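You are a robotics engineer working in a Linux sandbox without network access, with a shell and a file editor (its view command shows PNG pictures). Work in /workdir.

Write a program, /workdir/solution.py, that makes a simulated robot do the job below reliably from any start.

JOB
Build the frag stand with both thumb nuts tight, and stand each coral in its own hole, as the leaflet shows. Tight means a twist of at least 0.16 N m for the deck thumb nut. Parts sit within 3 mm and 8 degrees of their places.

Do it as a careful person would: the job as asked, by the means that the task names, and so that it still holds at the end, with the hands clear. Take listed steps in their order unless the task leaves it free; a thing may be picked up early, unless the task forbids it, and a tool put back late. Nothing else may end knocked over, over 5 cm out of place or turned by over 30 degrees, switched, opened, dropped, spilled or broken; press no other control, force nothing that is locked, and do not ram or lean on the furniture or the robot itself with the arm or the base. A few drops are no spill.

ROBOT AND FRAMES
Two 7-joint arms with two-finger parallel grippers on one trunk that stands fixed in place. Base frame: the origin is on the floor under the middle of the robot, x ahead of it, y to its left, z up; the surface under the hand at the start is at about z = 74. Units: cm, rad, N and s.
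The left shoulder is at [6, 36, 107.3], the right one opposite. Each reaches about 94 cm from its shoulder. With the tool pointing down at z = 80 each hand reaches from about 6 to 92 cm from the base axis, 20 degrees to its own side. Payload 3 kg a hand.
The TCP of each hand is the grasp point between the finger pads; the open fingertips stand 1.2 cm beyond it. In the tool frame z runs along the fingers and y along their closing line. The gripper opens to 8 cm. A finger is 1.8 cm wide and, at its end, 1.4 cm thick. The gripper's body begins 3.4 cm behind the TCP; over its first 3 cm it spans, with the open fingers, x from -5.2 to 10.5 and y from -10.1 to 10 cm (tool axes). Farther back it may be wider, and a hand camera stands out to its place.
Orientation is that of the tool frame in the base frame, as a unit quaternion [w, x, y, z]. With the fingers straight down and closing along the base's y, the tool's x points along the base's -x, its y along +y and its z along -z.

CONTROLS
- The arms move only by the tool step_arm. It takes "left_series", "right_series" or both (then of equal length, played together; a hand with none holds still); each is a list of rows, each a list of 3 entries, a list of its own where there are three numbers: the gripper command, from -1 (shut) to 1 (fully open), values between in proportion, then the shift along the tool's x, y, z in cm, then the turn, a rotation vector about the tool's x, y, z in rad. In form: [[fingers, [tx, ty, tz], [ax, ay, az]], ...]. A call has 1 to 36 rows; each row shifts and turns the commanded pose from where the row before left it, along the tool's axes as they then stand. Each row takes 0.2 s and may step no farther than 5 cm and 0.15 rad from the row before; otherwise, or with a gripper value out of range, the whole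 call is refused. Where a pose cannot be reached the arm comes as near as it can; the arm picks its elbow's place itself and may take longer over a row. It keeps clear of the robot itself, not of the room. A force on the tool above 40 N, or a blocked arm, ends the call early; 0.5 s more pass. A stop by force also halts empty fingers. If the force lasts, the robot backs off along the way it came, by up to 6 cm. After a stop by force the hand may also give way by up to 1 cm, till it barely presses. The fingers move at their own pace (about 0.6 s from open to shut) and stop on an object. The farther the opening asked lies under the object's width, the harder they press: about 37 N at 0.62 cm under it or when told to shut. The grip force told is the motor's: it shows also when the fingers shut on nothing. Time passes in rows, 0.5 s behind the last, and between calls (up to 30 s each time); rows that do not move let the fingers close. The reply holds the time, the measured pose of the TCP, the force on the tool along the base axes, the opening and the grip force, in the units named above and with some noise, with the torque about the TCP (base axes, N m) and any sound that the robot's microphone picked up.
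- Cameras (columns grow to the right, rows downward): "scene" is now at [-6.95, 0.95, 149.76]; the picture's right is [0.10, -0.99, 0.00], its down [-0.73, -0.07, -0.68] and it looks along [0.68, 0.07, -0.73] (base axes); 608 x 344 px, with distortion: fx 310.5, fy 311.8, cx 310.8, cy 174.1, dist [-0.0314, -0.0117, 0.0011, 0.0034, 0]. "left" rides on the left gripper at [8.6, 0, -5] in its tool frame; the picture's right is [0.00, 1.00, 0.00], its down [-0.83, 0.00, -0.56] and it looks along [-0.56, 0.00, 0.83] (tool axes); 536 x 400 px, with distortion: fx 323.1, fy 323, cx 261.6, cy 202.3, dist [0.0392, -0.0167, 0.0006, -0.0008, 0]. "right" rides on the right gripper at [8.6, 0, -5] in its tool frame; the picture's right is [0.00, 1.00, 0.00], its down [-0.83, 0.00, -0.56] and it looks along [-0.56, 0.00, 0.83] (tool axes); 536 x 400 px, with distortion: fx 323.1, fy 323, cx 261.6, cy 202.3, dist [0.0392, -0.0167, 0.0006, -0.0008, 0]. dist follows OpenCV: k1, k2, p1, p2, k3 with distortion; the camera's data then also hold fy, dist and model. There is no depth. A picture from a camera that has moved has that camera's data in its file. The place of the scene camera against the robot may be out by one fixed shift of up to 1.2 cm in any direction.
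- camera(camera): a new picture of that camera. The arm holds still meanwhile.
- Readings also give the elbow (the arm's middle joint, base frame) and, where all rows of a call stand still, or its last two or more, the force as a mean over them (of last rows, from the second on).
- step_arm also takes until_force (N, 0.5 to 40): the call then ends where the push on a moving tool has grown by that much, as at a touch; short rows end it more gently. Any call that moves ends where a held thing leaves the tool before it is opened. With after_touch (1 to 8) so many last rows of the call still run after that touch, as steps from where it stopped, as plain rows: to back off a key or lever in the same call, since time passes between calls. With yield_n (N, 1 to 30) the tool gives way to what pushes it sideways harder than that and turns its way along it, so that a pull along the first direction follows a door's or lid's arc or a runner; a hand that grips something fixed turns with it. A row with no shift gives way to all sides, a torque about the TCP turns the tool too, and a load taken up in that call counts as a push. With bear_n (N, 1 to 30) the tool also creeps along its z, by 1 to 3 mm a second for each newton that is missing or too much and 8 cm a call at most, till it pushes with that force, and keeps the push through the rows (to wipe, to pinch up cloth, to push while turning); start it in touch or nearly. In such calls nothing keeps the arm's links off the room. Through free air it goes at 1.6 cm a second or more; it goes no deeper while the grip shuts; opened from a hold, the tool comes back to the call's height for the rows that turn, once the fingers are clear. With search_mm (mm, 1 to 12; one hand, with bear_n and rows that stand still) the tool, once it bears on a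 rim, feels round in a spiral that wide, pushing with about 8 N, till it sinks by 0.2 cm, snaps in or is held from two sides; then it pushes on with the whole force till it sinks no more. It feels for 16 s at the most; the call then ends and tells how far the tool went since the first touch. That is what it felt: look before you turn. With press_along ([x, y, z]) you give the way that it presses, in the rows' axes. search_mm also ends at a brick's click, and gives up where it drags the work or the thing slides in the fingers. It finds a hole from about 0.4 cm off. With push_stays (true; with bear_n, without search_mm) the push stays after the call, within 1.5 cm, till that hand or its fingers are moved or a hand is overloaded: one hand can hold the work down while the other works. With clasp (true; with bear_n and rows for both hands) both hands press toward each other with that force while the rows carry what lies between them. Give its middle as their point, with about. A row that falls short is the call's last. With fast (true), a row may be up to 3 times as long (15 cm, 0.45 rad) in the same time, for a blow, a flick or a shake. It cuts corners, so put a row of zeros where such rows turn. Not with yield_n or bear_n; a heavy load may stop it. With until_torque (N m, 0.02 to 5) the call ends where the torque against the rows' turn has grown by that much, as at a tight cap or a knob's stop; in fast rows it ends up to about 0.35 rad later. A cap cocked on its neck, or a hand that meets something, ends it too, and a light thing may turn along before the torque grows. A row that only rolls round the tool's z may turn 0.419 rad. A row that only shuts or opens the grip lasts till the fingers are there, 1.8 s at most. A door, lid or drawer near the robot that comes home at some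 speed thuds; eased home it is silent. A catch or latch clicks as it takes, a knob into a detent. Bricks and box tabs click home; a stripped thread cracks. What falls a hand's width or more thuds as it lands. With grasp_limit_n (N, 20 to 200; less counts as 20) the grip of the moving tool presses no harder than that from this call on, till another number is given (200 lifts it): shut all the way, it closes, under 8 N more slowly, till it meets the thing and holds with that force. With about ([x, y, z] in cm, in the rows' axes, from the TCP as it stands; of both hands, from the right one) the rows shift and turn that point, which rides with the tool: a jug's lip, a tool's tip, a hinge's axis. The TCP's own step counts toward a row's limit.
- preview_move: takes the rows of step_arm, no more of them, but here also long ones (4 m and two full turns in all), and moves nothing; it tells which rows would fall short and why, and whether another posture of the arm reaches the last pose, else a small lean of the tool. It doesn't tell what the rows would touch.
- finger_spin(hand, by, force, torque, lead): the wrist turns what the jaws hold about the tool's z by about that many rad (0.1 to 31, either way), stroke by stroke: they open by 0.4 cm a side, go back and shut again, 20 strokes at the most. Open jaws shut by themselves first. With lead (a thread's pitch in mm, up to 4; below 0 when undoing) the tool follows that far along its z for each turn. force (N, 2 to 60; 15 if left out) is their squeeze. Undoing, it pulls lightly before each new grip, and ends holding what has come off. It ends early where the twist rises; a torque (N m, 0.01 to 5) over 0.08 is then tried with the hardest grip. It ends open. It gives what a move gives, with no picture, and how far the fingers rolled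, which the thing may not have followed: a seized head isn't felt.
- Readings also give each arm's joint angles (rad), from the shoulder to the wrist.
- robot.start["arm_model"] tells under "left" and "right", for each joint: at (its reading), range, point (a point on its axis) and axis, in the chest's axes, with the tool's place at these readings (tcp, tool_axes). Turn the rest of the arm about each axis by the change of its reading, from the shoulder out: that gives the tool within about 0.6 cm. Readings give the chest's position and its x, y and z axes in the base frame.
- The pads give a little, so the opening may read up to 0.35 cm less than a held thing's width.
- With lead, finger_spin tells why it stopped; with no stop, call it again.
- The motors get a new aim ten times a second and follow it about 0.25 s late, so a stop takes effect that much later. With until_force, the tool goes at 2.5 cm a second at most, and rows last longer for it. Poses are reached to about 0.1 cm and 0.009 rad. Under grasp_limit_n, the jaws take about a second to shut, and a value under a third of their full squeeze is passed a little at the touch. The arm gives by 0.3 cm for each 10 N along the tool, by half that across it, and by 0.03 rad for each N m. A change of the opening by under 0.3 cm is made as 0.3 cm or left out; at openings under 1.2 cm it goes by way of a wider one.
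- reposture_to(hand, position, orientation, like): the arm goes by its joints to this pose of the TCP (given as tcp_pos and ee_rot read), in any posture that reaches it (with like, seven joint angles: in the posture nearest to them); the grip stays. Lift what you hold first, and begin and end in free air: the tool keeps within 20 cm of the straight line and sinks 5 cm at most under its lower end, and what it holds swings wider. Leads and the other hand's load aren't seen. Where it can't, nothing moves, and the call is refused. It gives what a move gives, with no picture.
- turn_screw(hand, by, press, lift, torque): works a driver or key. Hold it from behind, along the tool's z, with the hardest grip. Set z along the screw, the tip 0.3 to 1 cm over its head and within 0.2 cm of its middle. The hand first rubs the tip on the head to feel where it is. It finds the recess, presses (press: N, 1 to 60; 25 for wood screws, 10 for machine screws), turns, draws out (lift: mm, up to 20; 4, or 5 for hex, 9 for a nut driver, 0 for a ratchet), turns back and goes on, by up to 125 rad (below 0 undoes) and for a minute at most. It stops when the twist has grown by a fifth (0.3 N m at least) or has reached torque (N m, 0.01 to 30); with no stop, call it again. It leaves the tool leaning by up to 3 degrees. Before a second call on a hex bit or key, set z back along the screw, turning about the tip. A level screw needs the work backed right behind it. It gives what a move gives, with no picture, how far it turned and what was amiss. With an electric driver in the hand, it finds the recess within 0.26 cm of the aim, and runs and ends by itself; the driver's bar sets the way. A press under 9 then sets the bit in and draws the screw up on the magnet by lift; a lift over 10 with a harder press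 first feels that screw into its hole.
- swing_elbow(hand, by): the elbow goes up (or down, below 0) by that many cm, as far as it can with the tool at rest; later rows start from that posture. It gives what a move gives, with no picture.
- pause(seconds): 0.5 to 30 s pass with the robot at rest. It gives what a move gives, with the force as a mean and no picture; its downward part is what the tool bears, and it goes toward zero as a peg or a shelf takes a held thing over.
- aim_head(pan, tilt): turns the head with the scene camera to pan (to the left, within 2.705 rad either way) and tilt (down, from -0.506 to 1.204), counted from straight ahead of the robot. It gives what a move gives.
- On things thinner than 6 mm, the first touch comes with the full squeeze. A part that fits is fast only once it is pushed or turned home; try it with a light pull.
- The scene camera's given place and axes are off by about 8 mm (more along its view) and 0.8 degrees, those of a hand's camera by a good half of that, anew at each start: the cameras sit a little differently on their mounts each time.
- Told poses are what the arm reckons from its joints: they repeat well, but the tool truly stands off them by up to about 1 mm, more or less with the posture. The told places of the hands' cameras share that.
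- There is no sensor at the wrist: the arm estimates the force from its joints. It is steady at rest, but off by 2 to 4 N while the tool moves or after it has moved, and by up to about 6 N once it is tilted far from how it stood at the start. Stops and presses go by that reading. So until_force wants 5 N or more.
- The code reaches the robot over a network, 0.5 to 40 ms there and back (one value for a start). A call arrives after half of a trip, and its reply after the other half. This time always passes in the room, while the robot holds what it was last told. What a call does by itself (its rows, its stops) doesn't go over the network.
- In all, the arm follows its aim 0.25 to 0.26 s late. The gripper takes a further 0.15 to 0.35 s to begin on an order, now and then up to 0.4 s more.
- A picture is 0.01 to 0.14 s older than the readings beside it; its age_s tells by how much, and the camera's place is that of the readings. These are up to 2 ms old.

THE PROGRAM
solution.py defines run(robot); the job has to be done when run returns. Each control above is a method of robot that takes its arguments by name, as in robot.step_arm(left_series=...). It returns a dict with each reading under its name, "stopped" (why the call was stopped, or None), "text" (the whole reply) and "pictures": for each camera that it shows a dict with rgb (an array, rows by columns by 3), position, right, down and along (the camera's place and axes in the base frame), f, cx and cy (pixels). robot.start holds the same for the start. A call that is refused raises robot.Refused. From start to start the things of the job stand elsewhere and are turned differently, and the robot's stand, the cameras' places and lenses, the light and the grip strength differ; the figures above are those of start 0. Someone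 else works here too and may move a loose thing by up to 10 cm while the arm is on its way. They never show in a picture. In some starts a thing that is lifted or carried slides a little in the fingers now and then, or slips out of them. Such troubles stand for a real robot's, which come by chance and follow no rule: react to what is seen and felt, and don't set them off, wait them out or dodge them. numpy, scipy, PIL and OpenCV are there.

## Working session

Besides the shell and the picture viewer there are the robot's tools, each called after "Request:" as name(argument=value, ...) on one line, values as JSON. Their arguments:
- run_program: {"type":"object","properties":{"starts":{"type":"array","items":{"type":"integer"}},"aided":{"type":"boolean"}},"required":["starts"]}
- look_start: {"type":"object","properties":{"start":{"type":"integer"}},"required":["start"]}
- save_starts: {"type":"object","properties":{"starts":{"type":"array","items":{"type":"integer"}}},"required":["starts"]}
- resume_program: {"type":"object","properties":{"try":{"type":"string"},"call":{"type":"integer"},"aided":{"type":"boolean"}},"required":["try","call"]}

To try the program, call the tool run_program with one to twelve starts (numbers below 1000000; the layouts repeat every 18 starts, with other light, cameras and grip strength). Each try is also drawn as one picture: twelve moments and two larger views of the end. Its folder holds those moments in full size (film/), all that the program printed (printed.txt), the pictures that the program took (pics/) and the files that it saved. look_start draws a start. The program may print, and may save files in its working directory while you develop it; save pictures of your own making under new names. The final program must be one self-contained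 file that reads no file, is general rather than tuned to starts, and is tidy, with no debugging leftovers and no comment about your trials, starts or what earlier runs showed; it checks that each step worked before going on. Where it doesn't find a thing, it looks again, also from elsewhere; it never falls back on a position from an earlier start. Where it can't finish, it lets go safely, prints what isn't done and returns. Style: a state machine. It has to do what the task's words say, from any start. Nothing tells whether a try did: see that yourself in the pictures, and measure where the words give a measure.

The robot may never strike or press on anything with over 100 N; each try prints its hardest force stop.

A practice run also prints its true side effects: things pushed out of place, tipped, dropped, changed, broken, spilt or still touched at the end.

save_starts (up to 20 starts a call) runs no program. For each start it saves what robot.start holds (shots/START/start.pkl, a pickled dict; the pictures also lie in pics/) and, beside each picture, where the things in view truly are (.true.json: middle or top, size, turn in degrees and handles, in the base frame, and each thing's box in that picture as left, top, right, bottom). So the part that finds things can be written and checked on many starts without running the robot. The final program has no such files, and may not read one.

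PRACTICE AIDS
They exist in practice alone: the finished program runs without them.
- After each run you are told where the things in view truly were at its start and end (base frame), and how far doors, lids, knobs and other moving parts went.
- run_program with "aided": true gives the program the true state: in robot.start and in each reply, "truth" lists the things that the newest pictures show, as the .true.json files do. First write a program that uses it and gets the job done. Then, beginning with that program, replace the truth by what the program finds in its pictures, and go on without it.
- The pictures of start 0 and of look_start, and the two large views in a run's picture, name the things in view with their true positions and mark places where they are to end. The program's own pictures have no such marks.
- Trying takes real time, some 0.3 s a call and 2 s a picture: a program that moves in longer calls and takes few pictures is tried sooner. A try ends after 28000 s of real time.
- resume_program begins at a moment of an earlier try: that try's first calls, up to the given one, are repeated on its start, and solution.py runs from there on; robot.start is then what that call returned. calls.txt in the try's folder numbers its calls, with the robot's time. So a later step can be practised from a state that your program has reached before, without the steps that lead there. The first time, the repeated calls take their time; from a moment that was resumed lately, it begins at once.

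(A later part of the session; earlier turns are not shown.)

```bash
cd /workdir && cat dev/p5_arm.py
```

```text
# ---------------------------------------------------------------- the arms

class Trouble(Exception):
    """A step did not go as it should."""


@dataclass
class Pose:
    """Place and axes of a tool."""
    place: np.ndarray
    axes: np.ndarray

    def moved(self, shift):
        return Pose(self.place + shift, self.axes)

    def raised(self, height):
        return self.moved(UP * height)

    def carry(self, local):
        """Base-frame places of points in the tool frame."""
        return local @ self.axes.T + self.place

    def local(self, points):
        return (points - self.place) @ self.axes

    def lean_and_yaw(self):
        """The axes as a lean (a level rotation vector) after a yaw with the fingers down."""
        along = self.axes[:, 2]
        lean = unit(np.cross(-UP, along)) * math.acos(np.clip(-along[2], -1, 1))
        side = turn(-lean) @ self.axes[:, 1]
        return lean, math.atan2(-side[0], side[1])


def pose_at(x, y, z, yaw=0.0, pitch=0.0):
    return Pose(np.array([x, y, z], float), pointing_down(yaw, pitch))


class Chain:
    """An arm's kinematics."""

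    def __init__(self, start, hand):
        model, chest = start["arm_model"][hand], np.array(start["chest axes"], float)
        self.side = 1 if hand == "left" else -1
        self.at = np.array(model["at"])
        self.low, self.high = np.array(model["range"]).T
        self.points = np.array(model["point"]) @ chest + start["chest position"]
        self.axes = np.array(model["axis"]) @ chest
        self.tcp = np.array(model["tcp"]) @ chest + start["chest position"]
        self.tool = Rotation.from_matrix((np.array(model["tool_axes"]) @ chest).T).as_matrix()

    def bearing(self, place):
        return math.atan2(place[1] - self.points[0, 1], place[0] - self.points[0, 0])

    def yaw_of(self, pose, roll=None):
        """A pose's yaw, counted round the way on which the last joint is nearest to `roll`."""
        roll = (self.low[6] + self.high[6]) / 2 if roll is None else roll
        near = self.bearing(pose.place) + self.side * roll
        return near + wrap(pose.lean_and_yaw()[1] - near)

    def roll_of(self, pose):
        """About the last joint's angle at a pose."""
        return self.side * (self.yaw_of(pose) - self.bearing(pose.place))

    def roll_left(self, roll):
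        """How far the last joint can still turn a nut down."""
        return roll - self.low[6] if self.side > 0 else self.high[6] - roll

    def forward(self, angles):
        count = len(angles)
        spin, shift = np.tile(np.eye(3), (count, 1, 1)), np.zeros((count, 3))
        points, axes = np.empty((count, 7, 3)), np.empty((count, 7, 3))
        for i in range(7):
            points[:, i], axes[:, i] = spin @ self.points[i] + shift, spin @ self.axes[i]
            spin = spin @ turn((angles[:, i] - self.at[i])[:, None] * self.axes[i])
            shift = points[:, i] - spin @ self.points[i]
        return spin @ self.tcp + shift, spin @ self.tool, points, axes

    def solve(self, poses):
        """For each pose: whether it is well in reach, and the places of the wrist and the elbow."""
        places, goals = np.array([p.place for p in poses]), np.array([p.axes for p in poses])
        angles = np.array([[-self.side * self.bearing(p.place), 0.5, 0.0, 1.7, 0.0, 1.0, self.roll_of(p)]
                           for p in poses])
        low, high = self.low + 0.12, self.high - 0.12
        low[3] = 0.68
        for _ in range(16):
            tcp, tool, points, axes = self.forward(angles)
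            error = np.c_[(places - tcp) / 30, turn_vector(goals @ tool.transpose(0, 2, 1))]
            jacobian = np.concatenate([np.cross(axes, tcp[:, None] - points) / 30, axes], axis=2)
            gram = jacobian.transpose(0, 2, 1) @ jacobian + 1e-3 * np.eye(6)
            step = (jacobian @ np.linalg.solve(gram, error[..., None]))[..., 0]
            angles = np.clip(angles + np.clip(step, -0.4, 0.4), low, high)
        return np.linalg.norm(error, axis=1) < 0.004, points[:, 5], points[:, 3]

    def between(self, start, end, step, angle, roll=None):
        """Poses from `start` (left out) to `end`, turning the way that the last joint allows."""
        lean0, lean1 = start.lean_and_yaw()[0], end.lean_and_yaw()[0]
        yaw0, yaw1 = self.yaw_of(start, roll), self.yaw_of(end)
        if abs(wrap(yaw1 - yaw0)) < 0.05:
            yaw1 = yaw0 + wrap(yaw1 - yaw0)
        count = max(1, math.ceil(np.linalg.norm(end.place - start.place) / step),
                    math.ceil((np.linalg.norm(lean1 - lean0) + abs(yaw1 - yaw0)) / angle))
        return [Pose(start.place + t * (end.place - start.place),
                     turn(lean0 + t * (lean1 - lean0)) @ pointing_down(yaw0 + t * (yaw1 - yaw0)))
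                for t in np.arange(1, count + 1) / count]


class Arm:
    """One arm: its readings, the pose that it was told, and its moves."""

    def __init__(self, robot, hand):
        self.robot, self.hand = robot, hand
        self.chain = Chain(robot.start, hand)
        self.mount = np.zeros(6)
        self.gain = np.full(3, 1 / 255, np.float32)
        self.read(robot.start)
        self.aim, self.opening = self.pose, self.width
        self.parked = False

    def read(self, reply):
        w, x, y, z = reply[self.hand + "_ee_rot"]
        self.pose = Pose(np.array(reply[self.hand + "_tcp_pos"], float), Rotation.from_quat([x, y, z, w]).as_matrix())
        self.width = reply[self.hand + "_width"]
        self.force = np.array(reply[self.hand + "_force"], float)
        self.roll = reply[self.hand + "_joint angles"][6]
        self.stopped = reply["stopped"] or ""

    def settle(self, reply, exact=True):
        """Take a move's reply, and keep track of the pose that the arm now aims at."""
        self.read(reply)
        slip = turn_vector(self.pose.axes @ self.aim.axes.T)
        drift = self.pose.place - self.aim.place
        if self.stopped or not exact or np.linalg.norm(drift) > 0.3 or np.linalg.norm(slip) > 0.03:
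            self.aim = self.pose
        else:
            self.aim = Pose(self.aim.place + 0.25 * drift, turn(0.25 * slip) @ self.aim.axes)

    def row(self, shift=(0, 0, 0), spin=(0, 0, 0)):
        return [float(np.clip(self.opening / 4 - 1, -1, 1)), [float(v) for v in shift], [float(v) for v in spin]]

    def rows_along(self, poses):
        """Rows that take the aim through poses."""
        rows = []
        for pose in poses:
            rows.append(self.row(self.aim.local(pose.place), turn_vector(self.aim.axes.T @ pose.axes)))
            self.aim = pose
        return rows

    def route(self, waypoints, step=4.5):
        """One pose for each row of a move through waypoints, with a rest at each corner."""
        poses, roll = [self.aim], self.roll
        for waypoint in waypoints:
            poses += poses[-1:] * (len(poses) > 1) + self.chain.between(poses[-1], waypoint, step, 0.145, roll)
            roll = None
        return poses[1:]

    def play(self, rows, exact=True, **options):
        self.settle(self.robot.step_arm(**{self.hand + "_series": rows}, **options), exact)

    def move(self, *waypoints, step=4.5, opening=None):
        """Go through waypoints in free air."""
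        self.opening = self.opening if opening is None else opening
        poses = self.route(waypoints, step)
        for first in range(0, len(poses), 36):
            self.play(self.rows_along(poses[first:first + 36]))
            if self.stopped:
                raise Trouble(f"the {self.hand} arm was stopped: {self.stopped}")
        if np.linalg.norm(self.pose.place - waypoints[-1].place) > 0.8:
            raise Trouble(f"the {self.hand} arm fell short")

    def trim(self, pose, within=0.08):
        """Work off what a move has left of its sideways error."""
        for _ in range(3):
            miss, slip = pose.place - self.pose.place, turn_vector(pose.axes @ self.pose.axes.T)
            if np.linalg.norm(miss[:2]) < within and abs(miss[2]) < 2 * within and np.linalg.norm(slip) < within / 8:
                return
            self.play(self.rows_along([Pose(self.aim.place + 0.8 * miss, turn(0.7 * slip) @ self.aim.axes)]))

    def feel(self, pose, force, step):
        """Go slowly towards a pose until the tool meets a force; tells whether it got there."""
        poses = self.route([pose], step)
        for first in range(0, len(poses), 36):
            self.play(self.rows_along(poses[first:first + 36]), until_force=force)
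            if self.stopped:
                return False
        return True

    def lower(self, depth, expected):
        """Go down by up to a depth until the tool bears; an unexpected stop has to come twice."""
        bottom = self.aim.raised(-depth)
        for _ in range(4):
            before = self.pose.place[2]
            if self.feel(bottom, 5.0, 0.22) or expected() or before - self.pose.place[2] < 0.15:
                return

    def screw(self, angle, lead):
        """Roll round the tool's z, following a lead per rad; tells whether the roll was free."""
        count = math.ceil(abs(angle) / 0.41)
        poses = [Pose(self.aim.carry(UP * lead * a), self.aim.axes @ turn(UP * a)) for a in np.linspace(0, angle, count + 1)[1:]]
        if poses:
            self.play(self.rows_along(poses), **({"until_torque": 0.25} if lead else {}))
        return not self.stopped

    def grip(self, opening, **options):
        self.opening = opening
        self.play([self.row()], **options)

    def look(self, solids):
        """A picture from this hand; `solids` are the things known to hide the table."""
        picture = self.robot.camera(camera=self.hand)["pictures"][self.hand]
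        view = View(picture, self.hand, self.mount, self.pose.place, self.pose.axes, self.width)
        if not self.mount.any():
            view.correct(margin=18)
        view.balance(solids, self.gain)
        self.gain = view.gain
        return view


def move_together(arms, waypoints):
    """Move both arms at once, each through its own waypoints."""
    routes = [arm.route(way) for arm, way in zip(arms, waypoints)]
    length = max(map(len, routes))
    routes = [route + route[-1:] * (length - len(route)) for route in routes]
    for first in range(0, length, 36):
        series = {arm.hand + "_series": arm.rows_along(route[first:first + 36]) for arm, route in zip(arms, routes)}
        reply = arms[0].robot.step_arm(**series)
        for arm in arms:
            arm.settle(reply)
        if reply["stopped"]:
            raise Trouble(f"the arms were stopped: {reply['stopped']}")
```

```bash
cd /workdir && cat dev/p6_plan.py
```

```text
# ---------------------------------------------------------------- room to move

# Palm, its upper half, the plug on its back, the camera with its bracket, and the wrist.
HAND_BOXES = [((-2.05, -10.2, -6.7), (2.05, 10.2, -3.4)), ((-3.2, -10.4, -11.5), (3.2, 10.4, -6.7)),
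              ((-5.2, -1.9, -9.0), (-2.0, 1.9, -4.4)), ((7.0, -1.5, -6.6), (10.5, 1.5, -4.8)),
              ((2.0, -2.4, -10.0), (11.2, 2.4, -6.6)), ((-4.6, -4.6, -22.0), (4.6, 4.6, -11.5))]
ARM_RADIUS = 7.5


def solid_gaps(beyond):
    """Distance from a solid, given the distances beyond its faces; below zero inside."""
    return np.sqrt(sum(np.maximum(values, 0) ** 2 for values in beyond)) + np.minimum(np.maximum.reduce(beyond), 0)


def box_gaps(points, boxes):
    """Distance of points from the nearest of some boxes."""
    points, gaps = np.moveaxis(points, -1, 0), np.inf
    for low, high in boxes:
        gaps = np.minimum(gaps, solid_gaps([np.maximum(a - values, values - b) for values, a, b in zip(points, low, high)]))
    return gaps


def edge_points(corners, pitch):
    """Points along the closed line through some corners."""
    return np.concatenate([np.linspace(a, b, int(np.linalg.norm(b - a) / pitch) + 2)
                           for a, b in zip(corners, np.roll(corners, -1, axis=0))])


def hand_points(pose, opening):
    """Points along the edges of a hand."""
    loops = ((0, 1, 3, 2), (4, 5, 7, 6), (0, 4), (1, 5), (2, 6), (3, 7))
    return pose.carry(np.concatenate([edge_points(box_corners(*box)[list(loop)], 0.9)
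                                      for box in finger_boxes(opening) + HAND_BOXES for loop in loops]))


class Room:
    """What a hand has to keep clear of; the plate that holds `site` may be come close to."""

    def __init__(self, scenery, bodies, site=None, extra=()):
        self.leaflet, self.slabs = scenery.leaflet, []
        points = [body.skin() for body in bodies] + list(extra)
        points += [scenery.base.points([(u, v, z) for z in np.arange(STUD_TOP, BASE_TOP, -0.7)]) + spoke
                   for u, v in STUDS for spoke in ring(4) * STUD_RADIUS
                   if site is None or np.linalg.norm((scenery.base.at(u, v) - site)[:2]) > 1.0]
        for plate, half, under in scenery.slabs():
            holds = site is not None and abs(site[2] - plate.top) < 1.8 and (abs(plate.local(site)[:2]) < half).all()
            top = plate.top - 1.2 * holds
            self.slabs.append((plate, [((-half[0], -half[1], min(under, top)), (*half, top))]))
            points.append(edge_points(plate.box(half, under, top)[[1, 3, 7, 5]], 0.6))
        if self.leaflet:
            points.append(edge_points(scenery.solids()[-1][[0, 1, 4, 3]], 1.0))
        self.points = np.concatenate(points).astype(np.float32)
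        self.tree = spatial.cKDTree(self.points)

    def distance(self, points):
        """Distance of points from the table, the plates and the leaflet."""
        gaps = (points[..., 2] - TABLE - 0.15) * 3
        for plate, box in self.slabs:
            gaps = np.minimum(gaps, box_gaps(plate.local(points), box))
        if self.leaflet:
            u, v, z = np.moveaxis(self.leaflet.local(points), -1, 0)
            front = ((z - TABLE) * LEAFLET_DEPTH - v * (LEAFLET_TOP - TABLE)) / math.hypot(LEAFLET_DEPTH, LEAFLET_TOP - TABLE)
            gaps = np.minimum(gaps, solid_gaps([np.maximum.reduce([front, z - LEAFLET_TOP, v - 20.0]), abs(u) - LEAFLET_HALF]) - 0.3)
        return gaps

    def clearance(self, poses, opening, load=()):
        """For each pose the least gap between the room and the hand with the boxes of its load."""
        places = np.array([pose.place for pose in poses], np.float32)
        axes = np.array([pose.axes for pose in poses], np.float32)
        boxes = finger_boxes(opening) + HAND_BOXES + list(load)
        corners = np.concatenate([box_corners(*box) for box in boxes])
        gaps = self.distance(corners @ axes.transpose(0, 2, 1) + places[:, None]).min(axis=1)
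        reach = 22.0 if load else 16.0
        near = self.points[((self.points > places.min(axis=0) - reach) & (self.points < places.max(axis=0) + reach)).all(axis=1)]
        return np.minimum(gaps, box_gaps((near - places[:, None]) @ axes, boxes).min(axis=1, initial=9.0))

    def reaches(self, arm, poses):
        """Which poses an arm reaches with its links clear of the room."""
        reached, wrists, elbows = arm.chain.solve(poses)
        flanges = np.array([pose.carry(np.array([0.0, 0.0, -20.7])) for pose in poses])
        links = np.stack([flanges, wrists, (2 * wrists + elbows) / 3, (wrists + 2 * elbows) / 3], axis=1)
        gaps = np.minimum.reduce([self.distance(links), links[..., 2] - TABLE - 1, self.tree.query(links)[0]])
        return reached & (gaps.min(axis=1) > ARM_RADIUS)

    def way(self, arm, goal, opening, load=()):
        """Waypoints of a free move to a goal: straight if that is clear, else higher and nearer the robot."""
        start = arm.aim
        margin = min(1.8, self.clearance([start, goal], opening, load).min() - 0.2)
        straight = arm.chain.between(start, goal, 1.5, 0.1, arm.roll)
        if margin > 0.5 and self.clearance(straight, opening, load).min() > margin and self.reaches(arm, straight).all():
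            return [goal]
        options = []
        for rise, limit in sorted(itertools.product((0, 3, 6, 10, 15, 22, 30), (99, 66, 54, 44)), key=lambda c: c[0] - c[1] / 4):
            z = min(start.place[2], goal.place[2]) + rise
            high = [pose.raised(max(0.0, z - pose.place[2])) for pose in (start, goal)]
            near = [pose.moved([min(0.0, limit - pose.place[0]), 0.0, 0.0]) for pose in high]
            level = [high[0], *near, high[1]]
            poses = [high[0]]
            for k, (a, b) in enumerate(zip(level, level[1:])):
                poses += arm.chain.between(a, b, 1.5, 0.1, arm.roll if k < 2 else None)
            gap = self.clearance(poses, opening, load).min()
            if gap > 0.6:
                options.append((max(0.0, 1.8 - gap) + 3 * (1 - self.reaches(arm, poses).mean()), level))
                if options[-1][0] == 0:
                    break
        if not options:
            raise Trouble(f"the {arm.hand} arm finds no free way")
        stops = [start, *min(options, key=lambda option: option[0])[1], goal]
        return [b for a, b in zip(stops, stops[1:]) if np.linalg.norm(b.place - a.place) + abs(b.axes - a.axes).sum() > 0.05] or [goal]


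# ---------------------------------------------------------------- grips

def frame(axis, line):
    """Axes that begin with a given one and go on as nearly along a line as they can."""
    second = unit(line - axis * (line @ axis))
    return np.c_[axis, second, np.cross(axis, second)]


@dataclass(eq=False)
class Grip:
    """How a part sits in a hand: its foot and its axis in the tool frame."""
    foot: np.ndarray
    axis: np.ndarray
    width: float
    cost: float = 0.0
    deep: bool = False

    @property
    def lean(self):
        """The axis's lean from -z towards x, in whole degrees."""
        return round(math.degrees(math.atan2(self.axis[0], -self.axis[2])))

    def body(self, part, pose):
        return Body(part.kind, part.colour, pose.carry(self.foot), pose.axes @ self.axis)

    def pose(self, body, closing):
        """The tool's pose for this grip on a body, with the fingers closing about along a line."""
        axes = frame(body.axis, closing) @ frame(self.axis, np.eye(3)[1]).T
        return Pose(body.foot - axes @ self.foot, axes)

    def as_seen(self, body, pose):
        return replace(self, foot=pose.local(body.foot), axis=body.axis @ pose.axes)

    def as_taken(self, body, pose):
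        """This grip as it comes out when the fingers shut on a body and centre it."""
        seen = self.as_seen(body, pose)
        return replace(self, foot=seen.foot * [1, 0, 1], axis=unit(seen.axis * [1, 0, 1]))

    def boxes(self, part):
        """The held part's extent in the tool frame."""
        if part.kind == "deck":
            return [(self.foot - [*DECK_HALF, THICK], self.foot + [*DECK_HALF, 0.0])]
        skin = Body(part.kind, part.colour, self.foot, self.axis).skin()
        return [(skin.min(axis=0), skin.max(axis=0))]


def grip_at(height, x, z, degrees, width, cost, deep=False):
    """The grip that has the point at a height on the part's axis at (x, z) in the tool frame."""
    axis = np.array([math.sin(math.radians(degrees)), 0.0, -math.cos(math.radians(degrees))])
    return Grip(np.array([x, 0.0, z]) - axis * height, axis, width, cost, deep)


def setting_grips(kind):
    """Grips from above that leave a part's lower end free; corals are taken by the disc of the plug."""
    if kind == "deck":
        return [grip_at(0.4, x, 0.3, 0, 5.0, abs(x) / 4) for x in (0, 2.3, -2.3, 4.6, -4.6)]
    grips = []
    for degrees in (0, 10, -10, 20, -20, 32, -32, 44, -44, 53):
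        sin, cos, cost = abs(math.sin(math.radians(degrees))), math.cos(math.radians(degrees)), abs(degrees) / 30
        if kind == "spacer":
            grips.append(grip_at(3.0, 0.0, 0.1, degrees, 2.15, cost))
        elif kind == "nut":
            grips.append(grip_at(1.1, 0.0, 0.6 + 0.5 * sin, degrees, 2.4, cost))
        else:
            deep = abs(degrees) > 25
            z = 1.2 - ((0.7 if deep else 0.25) - 0.6 * sin) / cos
            z = max(z, 0.9 if deep else 1.2) if kind == "branch" else z
            grips.append(grip_at(2.0, -0.3 * np.sign(degrees), z, degrees, 2.85, cost + deep, deep))
    return grips


def offering_grips(kind):
    """Grips on the lower end of a part that lies, which leave room for a setting grip."""
    grips = []
    for degrees, z in itertools.product((90, -90, 110, -110, 130, -130, 155, -155, 180), (0.3, 0.75)):
        spread = 0.9 * (abs(math.sin(math.radians(degrees))) + abs(math.cos(math.radians(degrees))))
        cost = abs(abs(degrees) - 110) / 100 + z
        if kind == "nut":
            grips.append(grip_at(1.1, 0.0, z + 0.1, degrees, 2.4, cost))
        else:
            limit, width = (1.8, 2.15) if kind == "spacer" else (1.4, 1.08)
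            grips.append(grip_at(limit - spread + (z - 0.3) * abs(math.cos(math.radians(degrees))), 0.0, z, degrees, width, cost))
    return sorted(grips, key=lambda grip: grip.cost)


def shifting_grips(kind):
    """Grips on the thick of a part that lies, good only to lay it down elsewhere."""
    height, width = {"spacer": (2.0, 2.15), "nut": (1.1, 2.4)}.get(kind, (2.0, 2.85))
    return [grip_at(height, x, z, sign * degrees, width, abs(x) + z / 2 + abs(degrees - 90) / 100)
            for z in (0.3, 0.8) for x in (0.0, 0.5, -0.5) for degrees in (90, 70, 110, 50, 130) for sign in (1, -1)]


@dataclass
class Stance:
    """A pose for a grip, the opening that there is room for, and how much speaks against them."""
    pose: Pose
    opening: float
    cost: float


HOVER = 7.0


def stances(arm, grip, body, room, slacks, closings=None, way_out=np.zeros(3)):
    """All ways in which an arm can come down to a grip on a body, and go up again."""
    if closings is None:
        closings = ring(36)[:, :2] @ frame(body.axis, UP if body.tilt > 0.3 else heading(0.0)).T[1:]
    poses = [pose for pose in (grip.pose(body, closing) for closing in closings) if pose.axes[2, 2] < -0.45]
    if poses:
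        reached = room.reaches(arm, poses + [pose.raised(HOVER) for pose in poses]).reshape(2, -1).all(axis=0)
        poses = list(itertools.compress(poses, reached))
    shifts = [UP * z for z in (0.0, 1.0, 2.5, 5.0)] + [way_out * t + UP * 0.2 for t in (0.5, 1.0) if way_out.any()]
    found = {}
    for squeeze, slack in enumerate(slacks):
        tight = [k for k in range(len(poses)) if k not in found or found[k].cost > 0.4 * squeeze + 0.3]
        if not tight:
            break
        gaps = room.clearance([poses[k].moved(shift) for k in tight for shift in shifts], grip.width + slack)
        for k, gap in zip(tight, gaps.reshape(len(tight), -1).min(axis=1)):
            cost = 0.4 * squeeze + 3 * max(0.0, 1.0 - gap) ** 2 + 0.6 * (1 + poses[k].axes[2, 2])
            if gap > 0.03 and (k not in found or cost < found[k].cost):
                found[k] = Stance(poses[k], grip.width + slack, cost)
    return list(found.values())


def meeting(giver, taker, part, offered, room):
    """Where one hand presents a part and how the other takes it: both poses and the taker's grip."""
    held = hand_points(Pose(np.zeros(3), np.eye(3)), offered.width + 1.0)
    body = Body(part.kind, part.colour, offered.foot, offered.axis)
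    level = np.cross(offered.axis, [0.0, 1.0, 0.0])
    for grip in setting_grips(part.kind)[:5]:
        options = []
        for closing in (np.eye(3)[1], -np.eye(3)[1], level, -level):
            taken = grip.pose(body, closing)
            local = taken.local(held)
            if box_gaps(local, finger_boxes(grip.width)).min() < 0.1 or box_gaps(local, HAND_BOXES).min() < 0.8:
                continue
            half = math.acos(np.clip(taken.axes[2, 2], -1, 1)) / 2
            for x, y, z, swing, share, yaw in itertools.product(
                    (50, 42), (0, 12, -12), (92, 98), (0.0, 0.4, -0.4), (1.0, 0.7, 1.3), (-math.pi / 2, math.pi / 2)):
                axes = turn(UP * swing) @ turn([-giver.chain.side * half * share, 0.0, 0.0]) @ pointing_down(yaw)
                first = Pose(np.array([x, y, z], float), axes)
                second = Pose(first.carry(taken.place), axes @ taken.axes)
                if (first.axes[1, 2] - second.axes[1, 2]) * taker.chain.side > 1.6 * math.sin(half):
                    cost = abs(share - 1) + abs(swing) + abs(y) / 30 + z / 15 - x / 30 - 0.3 * second.axes[2, 0]
                    options.append((cost, first, second))
        options = sorted(options, key=lambda option: option[0])[:240]
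        if options:
            _, firsts, seconds = zip(*options)
            backs = [pose.moved(-HOVER * pose.axes[:, 2]) for pose in seconds]
            good = room.reaches(giver, firsts) & room.reaches(taker, seconds) & room.reaches(taker, backs)
            for k in np.flatnonzero(good):
                if room.clearance([firsts[k], seconds[k]], 8.0).min() > 2.5:
                    return firsts[k], seconds[k], grip
    return None


# ---------------------------------------------------------------- what goes where

@dataclass(frozen=True)
class Part:
    """A part of the kit, its place on the base, and its foot's height there and on first touch."""
    kind: str
    colour: str
    u: float
    v: float
    level: float
    entry: float

    def __str__(self):
        return f"{self.colour} {self.kind}" + " coral" * (self.kind in CORALS)


NUT_START, NUT_TIGHT = 82.35, DECK_TOP
PARTS = (
    *(Part("spacer", "black", u, v, BASE_TOP, STUD_TOP) for u, v in STUDS),
    Part("deck", "white", 0.0, STUDS[0][1], DECK_TOP - THICK, STUD_TOP),
    *(Part("nut", "blue", u, v, NUT_TIGHT, STUD_TOP) for u, v in STUDS),
    *(Part("branch", colour, u, STUDS[0][1], DECK_TOP - STEM, DECK_TOP)
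      for colour, (u, _) in zip(("purple", "green", "pink", "blue", "yellow"), DECK_HOLES)),
    *(Part(kind, colour, u, v, BASE_TOP - STEM, BASE_TOP)
      for kind, colour, (u, v) in zip(("dome", "polyp") * 3, ("red", "green", "teal", "orange", "yellow", "purple"), BASE_HOLES)))
DECK = PARTS[2]
AWKWARD, LYING = 5.0, 0.9


@dataclass(eq=False)
class Seat:
    """Where a part is to be set down: on a plate, or with no plate on the table at (u, v)."""
    plate: Plate
    u: float
    v: float
    level: float
    entry: float
    axis: tuple = (0.0, 0.0, 1.0)
    final: bool = False

    def body(self, part):
        foot = self.plate.at(self.u, self.v, self.level) if self.plate else np.array([self.u, self.v, self.level])
        return Body(part.kind, part.colour, foot, np.array(self.axis))


@dataclass
class Errand:
    """A plan for moving one part."""
    part: Part
    body: Body
    arm: Arm
    grip: Grip
    pick: Stance
    seat: Seat
    cost: float
    meeting: tuple = None
    put: Stance = None
    views: list = None
    tries: int = 0


@dataclass
class World:
    """The large things, the loose parts' bodies, and the parts that are in place."""
    scenery: Scenery
    loose: dict
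    done: set

    def home(self, part):
        level = NUT_START if part.kind == "nut" and part not in self.done else part.level
        return Seat(self.scenery.base, part.u, part.v, level, part.entry, final=True)

    def body(self, part):
        if part in self.done:
            return self.home(part).body(part)
        if part is DECK:
            deck = self.scenery.deck
            return Body(part.kind, part.colour, deck.at(0.0, 0.0, deck.top - THICK), UP)
        return self.loose[part]

    def bodies(self, but=None):
        return [self.body(part) for part in (*self.loose, *self.done) if part is not DECK and part is not but]

    def room(self, but=None, site=None, extra=()):
        scenery = replace(self.scenery, deck=None, rest=None) if but is DECK else self.scenery
        return Room(scenery, self.bodies(but), site, extra)

    def with_part(self, part, body):
        """This world with a loose part elsewhere, or without it."""
        loose = {other: known for other, known in {**self.loose, part: body}.items() if known}
        return World(self.scenery, loose, self.done)

    def before(self, part):
        """This world as it will be when a part's turn has come."""
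        done = self.done | set(PARTS[:PARTS.index(part)])
        scenery = replace(self.scenery, deck=mounted_deck(self.scenery.base)) if DECK in done else self.scenery
        return World(scenery, {other: body for other, body in self.loose.items() if other not in done}, done)

    def way_out(self, body):
        """The level shift that frees a lying body from under the edge of a plate."""
        shift = np.zeros(3)
        for plate, half, _ in self.scenery.slabs() if body.tilt > 0 else ():
            skin, middle = plate.local(body.skin()), plate.local(body.middle)
            under = (abs(skin[:, :2]) < np.add(half, 0.1)).all(axis=1) & (skin[:, 2] < plate.top - 0.6)
            if under.any() and middle[2] < plate.top:
                k = np.argmax(abs(middle[:2]) - half)
                sign = np.sign(middle[k])
                shift += plate.axes[:, k] * sign * (half[k] + 0.3 - (skin[under, k] * sign).min())
        return shift

    def picks(self, arm, part, grip, body):
        on_plate = body.tilt == 0 and body.foot[2] > TABLE + 0.3 and part is not DECK
        if on_plate and grip.deep:
            return []
        closings = self.scenery.deck.axes[:, 1] * [[1], [-1]] if part is DECK else None
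        room = self.room(part, body.foot if on_plate else None)
        return stances(arm, grip, body, room, (1.6, 0.9, 0.36), closings, self.way_out(body))

    def puts(self, arm, part, grip, seat):
        closings = seat.plate.axes[:, 1] * [[1], [-1]] if part is DECK else None
        body = seat.body(part)
        found = stances(arm, grip, body, self.room(part, body.foot), (0.9, 0.45), closings)
        if part.kind == "nut" and seat.final:
            return [put for put in found if grip.lean == 0 and arm.chain.roll_left(arm.chain.roll_of(put.pose)) > 3.0]
        return found

    def direct(self, arms, part, seat, grips=None, shunned=()):
        """The best way for one hand to take a part to a seat, or None."""
        best, body = None, self.body(part)
        for grip, arm in itertools.product(grips or setting_grips(part.kind), arms):
            cost = grip.cost + max(0.0, -arm.chain.side * body.foot[1]) / 40 + 0.2 * arm.parked
            cost += 1.5 * shunned.count((arm.hand, grip.lean))
            if best and cost > best.cost - 0.1:
                continue
            picks = self.picks(arm, part, grip, body)
            for pick, put in itertools.product(picks, picks and self.puts(arm, part, grip, seat)):
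                first, second = arm.chain.roll_of(pick.pose), arm.chain.roll_of(put.pose)
                total = cost + pick.cost + put.cost + 0.08 * (abs(first - arm.roll) + abs(second - first))
                if not best or total < best.cost:
                    best = Errand(part, body, arm, grip, pick, seat, total)
        return best

    def offers(self, arms, part, grips, shunned=()):
        """Ways to pick up a lying part by its lower end, the best first."""
        body, options = self.body(part), []
        ends = [body, body.placed(body.middle, -body.axis)] if part.kind == "spacer" else [body]
        for grip, arm, end in itertools.product(grips, arms, ends):
            cost = grip.cost + max(0.0, -arm.chain.side * body.foot[1]) / 40 + 1.5 * shunned.count((arm.hand, grip.lean))
            options += [Errand(part, end, arm, grip, pick, None, cost + pick.cost)
                        for pick in sorted(self.picks(arm, part, grip, end), key=lambda pick: pick.cost)[:1]]
        return sorted(options, key=lambda option: option.cost)

    def by_both_hands(self, arms, part, shunned=()):
        """The best way to pick up a lying part and pass it on the right way up, or None."""
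        for errand in self.offers(arms, part, offering_grips(part.kind), shunned)[:8]:
            taker = arms[1 - arms.index(errand.arm)]
            errand.meeting = meeting(errand.arm, taker, part, errand.grip, self.room(part))
            if errand.meeting:
                return errand
        return None

    def spare_seats(self, part, axis=UP):
        """Free holes in the racks for a standing coral, else free places on the table."""
        scenery, others = self.scenery, np.array([body.middle[:2] for body in self.bodies(part)] + [[0.0, 0.0]])
        if part is DECK:
            return [Seat(scenery.rest, 0.0, 0.0, scenery.rest.top, scenery.rest.top)]
        if part.kind in CORALS and axis[2] > 0.99:
            seats = [Seat(rack, u, v, RACK_TOP - STEM, RACK_TOP) for rack in scenery.racks for u, v in RACK_HOLES]
        else:
            level = TABLE - Body(part.kind, part.colour, np.zeros(3), axis).skin()[:, 2].min()
            known = np.concatenate([solid[:, :2] for solid in scenery.solids()] + [others[:-1]])
            hull, room = cv2.convexHull(known.astype(np.float32)), self.room(part)
            seats = [Seat(None, x, y, level, level, tuple(axis)) for x in range(44, 80, 3) for y in range(-48, 49, 3)
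                     if cv2.pointPolygonTest(hull, (x, y), True) > 2 and room.distance(np.array([x, y, TABLE + 2.5])) > 4.5]

        def crowding(seat):
            place = seat.body(part).middle
            gap = np.linalg.norm(others - place[:2], axis=1).min()
            handy = np.linalg.norm(place - self.home(part).body(part).foot) + 2 * abs(place[0] - 58)
            return math.inf if gap < 4.5 else handy / 8 - min(gap, 10) - min(abs(scenery.base.local(place)[0]), 26) / 3

        return sorted((seat for seat in seats if crowding(seat) < math.inf), key=crowding)

    def good_seats(self, arms, part):
        """Spare seats from which a part can later be put in its place."""
        for seat in self.spare_seats(part)[:10]:
            later = self.with_part(part, seat.body(part)).before(part) if part is not DECK else None
            errand = later and later.direct(arms, part, later.home(part))
            if part is DECK or errand and errand.cost < AWKWARD:
                yield seat

    def open_seats(self, arms, part, axis):
        """Places on the table where a lying part could be picked up by its lower end with ease."""
        grips = [grip for grip in offering_grips(part.kind) if 0 < grip.lean < 150]
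        for seat in self.spare_seats(part, axis)[:30]:
            offers = self.with_part(part, seat.body(part)).offers(arms, part, grips)
            if offers and offers[0].cost < 2.0:
                yield seat

    def aside(self, arms, part, shunned=()):
        """A way to bring a part to where it stands upright and handy, or a step towards that, or None."""
        body = self.body(part)
        if body.tilt < LYING:
            errands = (self.direct(arms, part, seat, None, shunned) for seat in self.good_seats(arms, part))
            return next(filter(None, errands), None)
        errand = self.by_both_hands(arms, part, shunned)
        if errand and errand.cost < 2.5:
            return errand
        shifts = (self.direct(arms, part, seat, shifting_grips(part.kind), shunned)
                  for seat in itertools.islice(self.open_seats(arms, part, body.axis), 3))
        shift = next(filter(None, shifts), None)
        return shift if shift and (not errand or shift.cost < errand.cost - 1) else errand

    def next_errand(self, arms, shunned, settled):
        """First set up what lies or will be hard to get at; then take the next part to its place.

        `settled` holds the parts that have been weighed up for that since they last moved.
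        """
        waiting = [part for part in PARTS if part not in self.done]
        for part in sorted((part for part in waiting if part in self.loose), key=lambda part: self.loose[part].tilt == 0):
            if part not in settled:
                later = self.before(part)
                errand = self.loose[part].tilt == 0 and later.direct(arms, part, later.home(part))
                effort = errand.pick.cost + errand.grip.cost if errand else math.inf
                other = effort > 2.0 and self.aside(arms, part, shunned[part])
                if other and other.cost < effort - 1:
                    return other
                settled.add(part)
        part = waiting[0]
        errand = self.direct(arms, part, self.home(part), None, shunned[part])
        if errand:
            return errand
        place = self.body(part).middle
        near = sorted((body.gap(place), PARTS.index(other)) for other, body in self.loose.items())
        errands = (self.aside(arms, PARTS[k], shunned[PARTS[k]]) for gap, k in near if gap < 16)
        return next(filter(None, errands), None)
```

```bash
cd /workdir && cat dev/p7_job.py
```

```text
# ---------------------------------------------------------------- finding everything

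def both_sides(*poses):
    return [(pose_at(x, y, z, yaw, pitch), pose_at(x, -y, z, -yaw, pitch)) for x, y, z, yaw, pitch in poses]


# Each tour is a list of poses for the left and the right hand; later tours look from elsewhere.
TOURS = (
    both_sides((44, 40, 108, 0, -0.3), (42, 17, 103, -0.4, -0.2), (56, 22, 102, -1.2, -0.1),
               (73, 22, 104, -1.0, -0.2), (70, 46, 112, 0.25, -0.25), (56, 30, 103, 1.1, -0.1))
    + [(pose_at(66, 4, 106, 0, -0.35), pose_at(52, -48, 108, -0.5, -0.3)),
       (pose_at(52, 48, 108, 0.5, -0.3), pose_at(50, -2, 106, 0, -0.35))],
    both_sides((36, 46, 100, 0, -0.2), (36, 20, 98, -0.7, -0.3), (50, 20, 98, -1.5, 0.0), (66, 21, 104, -1.5, -0.3),
               (76, 34, 106, -0.5, -0.5), (64, 48, 100, 1.3, -0.2), (48, 48, 100, 1.5, -0.2)),
    both_sides((40, 30, 118, 0, -0.5), (50, 24, 116, -0.5, -0.7), (66, 36, 116, 0, -0.7), (56, 50, 116, 0.9, -0.6)))
PARKED = dict(zip(HANDS, both_sides((38, 50, 108, 0, 0))[0]))


def stands_at(views, body, scenery):
    """Whether the pictures show a part standing where it should."""
    seen, score = refine(nearest_views(views, body.middle, 5), body, scenery)
    return score > 0.55 and np.linalg.norm(seen.foot - body.foot) < 0.45


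def find_world(views, scenery, done, ghosts):
    """The world as the pictures show it; `ghosts` are bodies that a close look did not bear out."""
    world = World(scenery, {}, {part for part in done if part.kind not in CORALS})
    if scenery.mounted:
        world.done |= set(PARTS[:PARTS.index(DECK) + 1])
        world.done |= {part for part in PARTS if part.kind in CORALS
                       and stands_at(views, world.home(part).body(part), scenery)}
    for colour in (*HUES, "black"):
        parts = [part for part in PARTS if part.colour == colour and part not in world.done]
        others = [body for body in world.bodies() + ghosts if colour in (body.colour, "black")]
        fits = find_bodies(views, colour, [part.kind for part in parts], scenery, others) if parts else []
        for kind in {part.kind for part in parts}:
            alike = [part for part in parts if part.kind == kind]
            bodies = [fit[0] for fit in fits if fit and fit[0].kind == kind]
            pairings = (list(zip(order, bodies)) for order in itertools.permutations(alike))
            world.loose.update(min(pairings, key=lambda pairs: sum(
                body.gap(scenery.base.at(part.u, part.v)) for part, body in pairs)))
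    return world


# ---------------------------------------------------------------- the job

MOST_TROUBLES = 24
TIGHT, FREE_TURN, STROKE = 0.25, 5.3 * math.tau, 5.2


class Job:
    """The state machine: each state is a method that does one step and returns the next state."""

    def __init__(self, robot):
        self.robot = robot
        self.arms = [Arm(robot, hand) for hand in HANDS]
        self.world = None
        self.surveyed = False
        self.errand = None
        self.held = False
        self.shunned, self.settled, self.ghosts = collections.defaultdict(list), set(), []
        self.turned = collections.defaultdict(float)

    def run(self):
        state, troubles = self.survey, 0
        while state:
            try:
                state = state()
            except (Trouble, self.robot.Refused) as trouble:
                print(f"{state.__name__}: {trouble}")
                troubles += 1
                state = self.recover if troubles < MOST_TROUBLES else self.finish if troubles < MOST_TROUBLES + 2 else None
        missing = [str(part) for part in PARTS if not self.world or part not in self.world.done]
        print("Not done: " + ", ".join(missing) if missing else "The stand is built and every coral stands in its hole.")

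    # ------------------------------------------------------------ helpers

    def load(self, arm):
        """The boxes, in the tool frame, of what a hand holds."""
        return self.errand.grip.boxes(self.errand.part) if self.held and self.errand.arm is arm else []

    def travel(self, arm, goal, opening=None):
        """Go by a free way to a pose."""
        opening = arm.opening if opening is None else opening
        load = self.load(arm)
        arm.parked = False
        arm.move(*self.world.room().way(arm, goal, arm.width if load else max(opening, arm.width), load), opening=opening)

    def park(self, arm):
        if not arm.parked:
            self.travel(arm, PARKED[arm.hand])
            arm.parked = True

    def other(self, arm):
        return self.arms[1 - self.arms.index(arm)]

    def look(self, arm):
        """A picture from a hand, with the small parts and the hand's load marked."""
        things = [body.skin() for body in self.world.bodies()]
        if self.load(arm):
            part, grip = self.errand.part, self.errand.grip
            things.append(arm.pose.carry(box_corners(*grip.boxes(part)[0])) if part is DECK else grip.body(part, arm.pose).skin())
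        view = arm.look(self.world.scenery.solids() + things)
        view.clear = view.free & ~view.cover(things, 4)
        return view

    def follow(self, plate, view, least=0.15):
        """Bring the place of the stand, a rack or the loose deck up to date from a picture."""
        scenery = self.world.scenery
        if plate is scenery.base:
            deck = [scenery.deck.box(DECK_HALF, DECK_TOP - THICK, DECK_TOP)] if scenery.mounted else []
            sources = [(view, base_marks, view.clear & ~view.cover(deck, 4))]
            sources += [(view, lambda view, base, fine: deck_marks(view, mounted_deck(base), fine), view.clear)] * len(deck)
        else:
            sources = [(view, deck_marks if plate is scenery.deck else rack_marks, view.clear)]
        seen, share = max((track(plate, sources, reaches) for reaches in ((0.4, 0.25, 0.25), (1.2, 0.55, 0.25, 0.25))),
                          key=lambda fit: fit[1])
        if share < least:
            raise Trouble("a plate is not where it was")
        plate.follow(seen)
        if scenery.mounted:
            scenery.deck.follow(mounted_deck(scenery.base))

    def check_hold(self):
        arm, grip = self.errand.arm, self.errand.grip
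        if abs(arm.width - grip.width) > 0.35:
            raise Trouble(f"the {arm.hand} hand does not hold the {self.errand.part} as it should")

    def height(self):
        """How far the held part is above its seat."""
        return self.errand.arm.pose.carry(self.errand.grip.foot)[2] - self.errand.seat.level

    def tour(self, poses):
        views = []
        for pair in poses:
            move_together(self.arms, [[pose] for pose in pair])
            views += [arm.look(self.world.scenery.solids() if self.world else []) for arm in self.arms]
        return views

    def calibrate(self, views, scenery):
        """Add close pictures of the racks, and fit the cameras' mounts again."""
        self.world = World(scenery, {}, set())
        for rack in scenery.racks:
            arm = self.arms[int(rack.y < 0)]
            for yaw in (-0.9, 0.9):
                pose = pose_at(rack.x, rack.y, 87.0, yaw)
                pose = pose.moved(-1.5 * heading(yaw))
                if self.world.room().reaches(arm, [pose])[0] and self.world.room().clearance([pose], 8.0)[0] > 2:
                    self.park(self.other(arm))
                    self.travel(arm, pose)
                    views.append(arm.look(scenery.solids()))
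        self.world = None

    # ------------------------------------------------------------ states

    def survey(self):
        """Look over the whole table; look again from elsewhere as long as something is missing."""
        views, known = [], self.world
        for poses in TOURS:
            for arm in self.arms:
                arm.opening = 8.0
                if self.world:
                    self.park(arm)
                arm.parked = False
            views += self.tour(poses)
            scenery = find_scenery(views, known and known.scenery)
            if scenery and not self.world:
                self.calibrate(views, scenery)
                scenery = find_scenery(views, None)
            if scenery:
                for view in views:
                    view.balance(scenery.solids(), view.gain)
                self.world = find_world(views, scenery, known.done if known else set(), self.ghosts)
                if all(part in self.world.loose or part in self.world.done or part is DECK for part in PARTS):
                    self.settled = {part for part in self.settled if known and part in known.loose and part in self.world.loose
                                    and np.linalg.norm(known.loose[part].middle - self.world.loose[part].middle) < 0.7}
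                    self.surveyed = True
                    return self.choose
                self.ghosts = []
        print("survey: not everything can be found")
        return self.finish

    def choose(self):
        """Plan the next errand; when none is left, look everything over once more."""
        self.errand = None
        if len(self.world.done) == len(PARTS):
            return self.finish if self.surveyed else self.survey
        self.errand = self.world.next_errand(self.arms, self.shunned, self.settled)
        if not self.errand:
            raise Trouble("no way to go on was found")
        self.surveyed = False
        return self.approach

    def sight_part(self, views):
        """Fit the errand's part anew in close pictures, and aim the grip at it; gives how far it is off."""
        errand, world = self.errand, self.world
        if errand.part is DECK:
            self.follow(world.scenery.deck, views[-1])
            body, closing = world.body(DECK), world.scenery.deck.axes[:, 1]
            closing = closing * np.sign(closing @ errand.pick.pose.axes[:, 1])
        else:
            (body, score), closing = refine(views, errand.body, world.scenery), errand.pick.pose.axes[:, 1]
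            if score < 0.6:
                self.ghosts += [errand.body] if score < 0.3 else []
                raise Trouble(f"the {errand.part} is not where it was")
            world.loose[errand.part] = body
        shift = np.linalg.norm(body.spine() - errand.body.spine(), axis=1).max()
        errand.body, errand.pick.pose = body, errand.grip.pose(body, closing)
        return shift

    def approach(self):
        """Go over the part and look at it closely."""
        errand, arm = self.errand, self.errand.arm
        self.park(self.other(arm))
        self.travel(arm, errand.pick.pose.raised(HOVER), errand.pick.opening)
        errand.views = [self.look(arm)]
        return self.take if self.sight_part(errand.views) < 0.7 else self.choose

    def take(self):
        """Come down round the part, shut the fingers and lift it."""
        errand, arm, world = self.errand, self.errand.arm, self.world
        arm.move(errand.pick.pose.raised(2.2), step=2.0)
        errand.views.append(self.look(arm))
        if self.sight_part(errand.views) > 0.7:
            arm.move(arm.aim.raised(HOVER - 2.2))
            return self.choose
        arm.move(errand.pick.pose.raised(1.5))
        arm.trim(errand.pick.pose.raised(1.5))
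        arm.feel(arm.aim.raised(-1.5), 8.0, 0.4)
        if np.linalg.norm(arm.pose.place - errand.pick.pose.place) > 0.3:
            raise Trouble(f"the {arm.hand} hand met something beside the {errand.part}")
        arm.trim(errand.pick.pose, 0.09)
        errand.grip = errand.grip.as_taken(errand.body, arm.pose)
        arm.grip(0.0)
        self.check_hold()
        way_out = world.way_out(errand.body)
        world.loose.pop(errand.part, None)
        if errand.part is DECK:
            world.scenery.deck = None
        if errand.part.kind == "nut" and errand.body.gap(world.home(errand.part).body(errand.part).foot) < 0.6:
            errand.seat = world.home(errand.part)
            return self.tighten
        self.held = True
        if way_out.any():
            arm.feel(arm.aim.moved(way_out + UP * 0.2), 10.0, 0.4)
        arm.feel(arm.aim.raised(2.0), 12.0, 0.5)
        arm.move(arm.aim.raised(HOVER - 2.0), step=2.5)
        self.check_hold()
        return self.pass_on if errand.meeting else self.carry

    def pass_on(self):
        """Present the part to the other hand, which takes it by its upper end."""
        errand, giver = self.errand, self.errand.arm
        taker, part = self.other(giver), errand.part
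        first, second, grip = errand.meeting
        self.travel(giver, first)
        self.check_hold()
        backs = [second.moved(-back * second.axes[:, 2]) for back in (2 * HOVER, HOVER)]
        self.travel(taker, backs[0], grip.width + 2.5)
        taker.move(backs[1], step=2.5)
        self.sight_load([self.look(giver), self.look(taker)])
        body = errand.grip.body(part, giver.pose)
        pose = grip.pose(body, second.axes[:, 1])
        near = pose.moved(-1.5 * pose.axes[:, 2])
        taker.move(near, step=1.5)
        taker.trim(near)
        taker.feel(pose, 8.0, 0.4)
        taker.trim(pose, 0.09)
        grip = grip.as_taken(body, taker.pose)
        taker.grip(0.0)
        if abs(taker.width - grip.width) > 0.35:
            taker.move(backs[0], step=2.0, opening=grip.width + 2.5)
            raise Trouble(f"the {taker.hand} hand did not get the {part}")
        self.errand = Errand(part, body, taker, grip, None, None, 0.0)
        giver.grip(errand.grip.width + 1.5)
        giver.move(giver.aim.moved(-HOVER * giver.aim.axes[:, 2]), step=2.0)
        self.park(giver)
        self.check_hold()
        self.errand.seat = next((seat for seat in self.world.good_seats(self.arms, part)
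                                 if self.world.puts(taker, part, grip, seat)), None)
        if not self.errand.seat:
            raise Trouble(f"there is no spare place for the {part}")
        return self.carry

    def sight_load(self, views):
        """See how the part sits in the hand by now."""
        errand, pose = self.errand, self.errand.arm.pose
        body, share = sight_held(views, errand.grip.body(errand.part, pose), pose.place, pose.axes)
        if share > 0.25:
            errand.grip = errand.grip.as_seen(body, pose)
        return share

    def carry(self):
        """Take the part over its seat."""
        errand, arm = self.errand, self.errand.arm
        puts = self.world.puts(arm, errand.part, errand.grip, errand.seat)
        if not puts:
            raise Trouble(f"there is no room to set down the {errand.part}")
        errand.put = min(puts, key=lambda put: put.cost + 0.08 * abs(arm.chain.roll_of(put.pose) - arm.roll))
        errand.tries = 0
        self.travel(arm, errand.put.pose.raised(errand.seat.entry - errand.seat.level + 5.0))
        self.check_hold()
        return self.line_up

    def line_up(self):
        """Look at the seat and the held part, and bring the part just over the seat."""
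        errand, arm, seat = self.errand, self.errand.arm, self.errand.seat
        for height in (2.2,) if errand.tries else (5.0, 2.2):
            arm.move(errand.put.pose.raised(seat.entry - seat.level + height), step=1.5)
            view = self.look(arm)
            self.check_hold()
            closing = errand.put.pose.axes[:, 1]
            if seat.plate:
                self.follow(seat.plate, view)
            if errand.part is DECK:
                closing = seat.plate.axes[:, 1] * np.sign(seat.plate.axes[:, 1] @ closing)
            self.sight_load([view])
            errand.put.pose = errand.grip.pose(seat.body(errand.part), closing)
        start = errand.put.pose.raised(seat.entry - seat.level + 0.6)
        arm.move(start, step=0.8)
        arm.trim(start, 0.06)
        errand.tries += 1
        return self.start_nut if errand.part.kind == "nut" and seat.final else self.set_down

    def set_down(self):
        """Lower the part until it bears; on a rim, feel round for the way in."""
        errand, arm, seat = self.errand, self.errand.arm, self.errand.seat
        depth = seat.entry - seat.level
        arm.lower(depth + 1.3, lambda: self.height() < depth + 0.2)
        self.check_hold()
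        for force in (6, 9):
            if self.height() > 0.6 and (force == 6 or self.height() < depth - 0.4):
                search = {"search_mm": 4} if self.height() > depth - 0.4 else {"yield_n": 3}
                arm.play([arm.row()] * 4, exact=False, bear_n=force, press_along=list(-arm.pose.axes[2]), **search)
                self.check_hold()
        if self.height() < 0.6:
            return self.let_go
        return self.back_off

    def back_off(self):
        """The part has not gone in: lift it and try again."""
        errand, arm, seat = self.errand, self.errand.arm, self.errand.seat
        arm.feel(arm.aim.raised(seat.entry - seat.level - self.height() + 1.0), 12.0, 0.5)
        if errand.tries >= 3:
            raise Trouble(f"the {errand.part} does not go into its place")
        return self.line_up

    def start_nut(self):
        """Touch the stud with the nut, at and round the aim, until it sinks onto the thread."""
        arm, start, touches = self.errand.arm, self.errand.arm.aim, []
        offsets = [np.zeros(3), *(0.2 * ring(5)), *(0.38 * ring(7))]
        while offsets and len(touches) < 16:
            offset = offsets.pop(0)
            if touches:
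                arm.move(arm.aim.raised(start.place[2] - arm.aim.place[2]), start.moved(offset), step=0.5)
                arm.trim(start.moved(offset))
            arm.lower(1.7, lambda: self.height() < 0.6)
            self.check_hold()
            touches.append((self.height(), *offset))
            if self.height() < max(0.12, max(touches)[0] - 0.2):
                self.held = False
                return self.tighten
            if min(touches)[0] < self.height() - 0.2 and min(touches)[1:] != tuple(offset):
                offsets.insert(0, np.array(min(touches)[1:]))
        return self.back_off

    def tighten(self):
        """Run the nut down in long strokes, then turn it until it stands firm against the twist."""
        errand, arm, nut = self.errand, self.errand.arm, self.errand.part
        sweep = [Pose(arm.pose.place, turn(UP * angle) @ arm.pose.axes) for angle in np.arange(0, math.tau, 0.2)]
        stroke = STROKE if self.world.room(site=arm.pose.place - UP * 2).clearance(sweep, 3.2).min() > 0.4 else 1.2
        stops = 0
        while self.turned[nut] < FREE_TURN - 0.5 and stops < 2:
            roll = arm.roll
            arm.grip(0.0)
            self.check_hold()
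            free = arm.screw(min(stroke, arm.chain.roll_left(roll) - 0.25, FREE_TURN - self.turned[nut]), 0.1 / math.tau)
            self.turned[nut] += abs(arm.roll - roll) + 0.01
            stops = 0 if free else stops + 1
            arm.grip(3.2)
            back = stroke if self.turned[nut] < FREE_TURN - 0.5 else stroke / 2
            arm.screw(-min(back, STROKE + 0.25 - arm.chain.roll_left(arm.roll)), 0.0)
        for _ in range(14):
            if arm.pose.place[2] < NUT_TIGHT + 1.55:
                arm.move(arm.aim.raised(NUT_TIGHT + 1.7 - arm.pose.place[2]))
            reply = self.robot.finger_spin(hand=arm.hand, by=6.0, lead=1.0, torque=TIGHT)
            arm.settle(reply, exact=False)
            arm.opening = arm.width
            if "twist" in arm.stopped and abs(reply["fingers rolled"]) < 0.2:
                return self.let_go
        raise Trouble("a nut does not come tight")

    def let_go(self):
        """Open the fingers, rise, and see that the part stands where it should."""
        errand, arm, world = self.errand, self.errand.arm, self.world
        part, seat = errand.part, errand.seat
        if self.held:
            arm.grip(errand.put.opening)
            self.held = False
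        arm.feel(arm.aim.raised(2.5), 10.0, 0.5)
        arm.move(arm.aim.raised(HOVER - 2.5), step=2.5)
        if seat.final:
            world.done.add(part)
        elif part is not DECK:
            world.loose[part] = seat.body(part)
        if part is DECK:
            world.scenery.deck = mounted_deck(seat.plate) if seat.final else replace(seat.plate, top=DECK_REST_TOP)
        view = self.look(arm)
        if seat.plate and part is not DECK or seat.final:
            self.follow(seat.plate, view)
        if part.kind in CORALS and seat.final and not stands_at([view], world.body(part), world.scenery):
            world.done.remove(part)
            raise Trouble(f"the {part} does not stand in its hole")
        self.settled.discard(part)
        if not seat.final and seat.axis[2] > 0.99:
            self.settled.add(part)
        return self.choose

    def recover(self):
        """Get clear, put down what is held, and look over the table anew."""
        errand = self.errand
        if errand:
            arm = errand.arm
            self.shunned[errand.part].append((arm.hand, errand.grip.lean))
            self.held = self.held and arm.width > 0.5
            if not self.held and arm.opening < 0.5:
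                arm.grip(max(arm.width + 0.9, 3.0))
            if arm.pose.place[2] < 89:
                arm.aim = arm.pose
                arm.feel(arm.aim.raised(min(HOVER, 90 - arm.pose.place[2])), 12.0, 0.5)
            if self.held:
                errand.grip.width = arm.width
                self.park(self.other(arm))
                seats = self.world.spare_seats(errand.part) if errand.seat is None or errand.seat.final else []
                seats += self.world.spare_seats(errand.part, unit(arm.pose.axes @ errand.grip.axis + [1e-3, 0, 0]))
                errand.seat = next((seat for seat in seats if self.world.puts(arm, errand.part, errand.grip, seat)), None)
                if errand.seat:
                    return self.carry
        self.errand = None
        return self.survey

    def finish(self):
        """Let go of anything held, and take the hands clear."""
        if self.held:
            arm = self.errand.arm
            arm.lower(arm.pose.place[2] - TABLE, lambda: True)
            arm.grip(arm.width + 1.0)
            self.held = False
            arm.move(arm.aim.raised(HOVER))
        for arm in self.arms:
            if self.world:
                self.park(arm)
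        return None


def run(robot):
    Job(robot).run()
```

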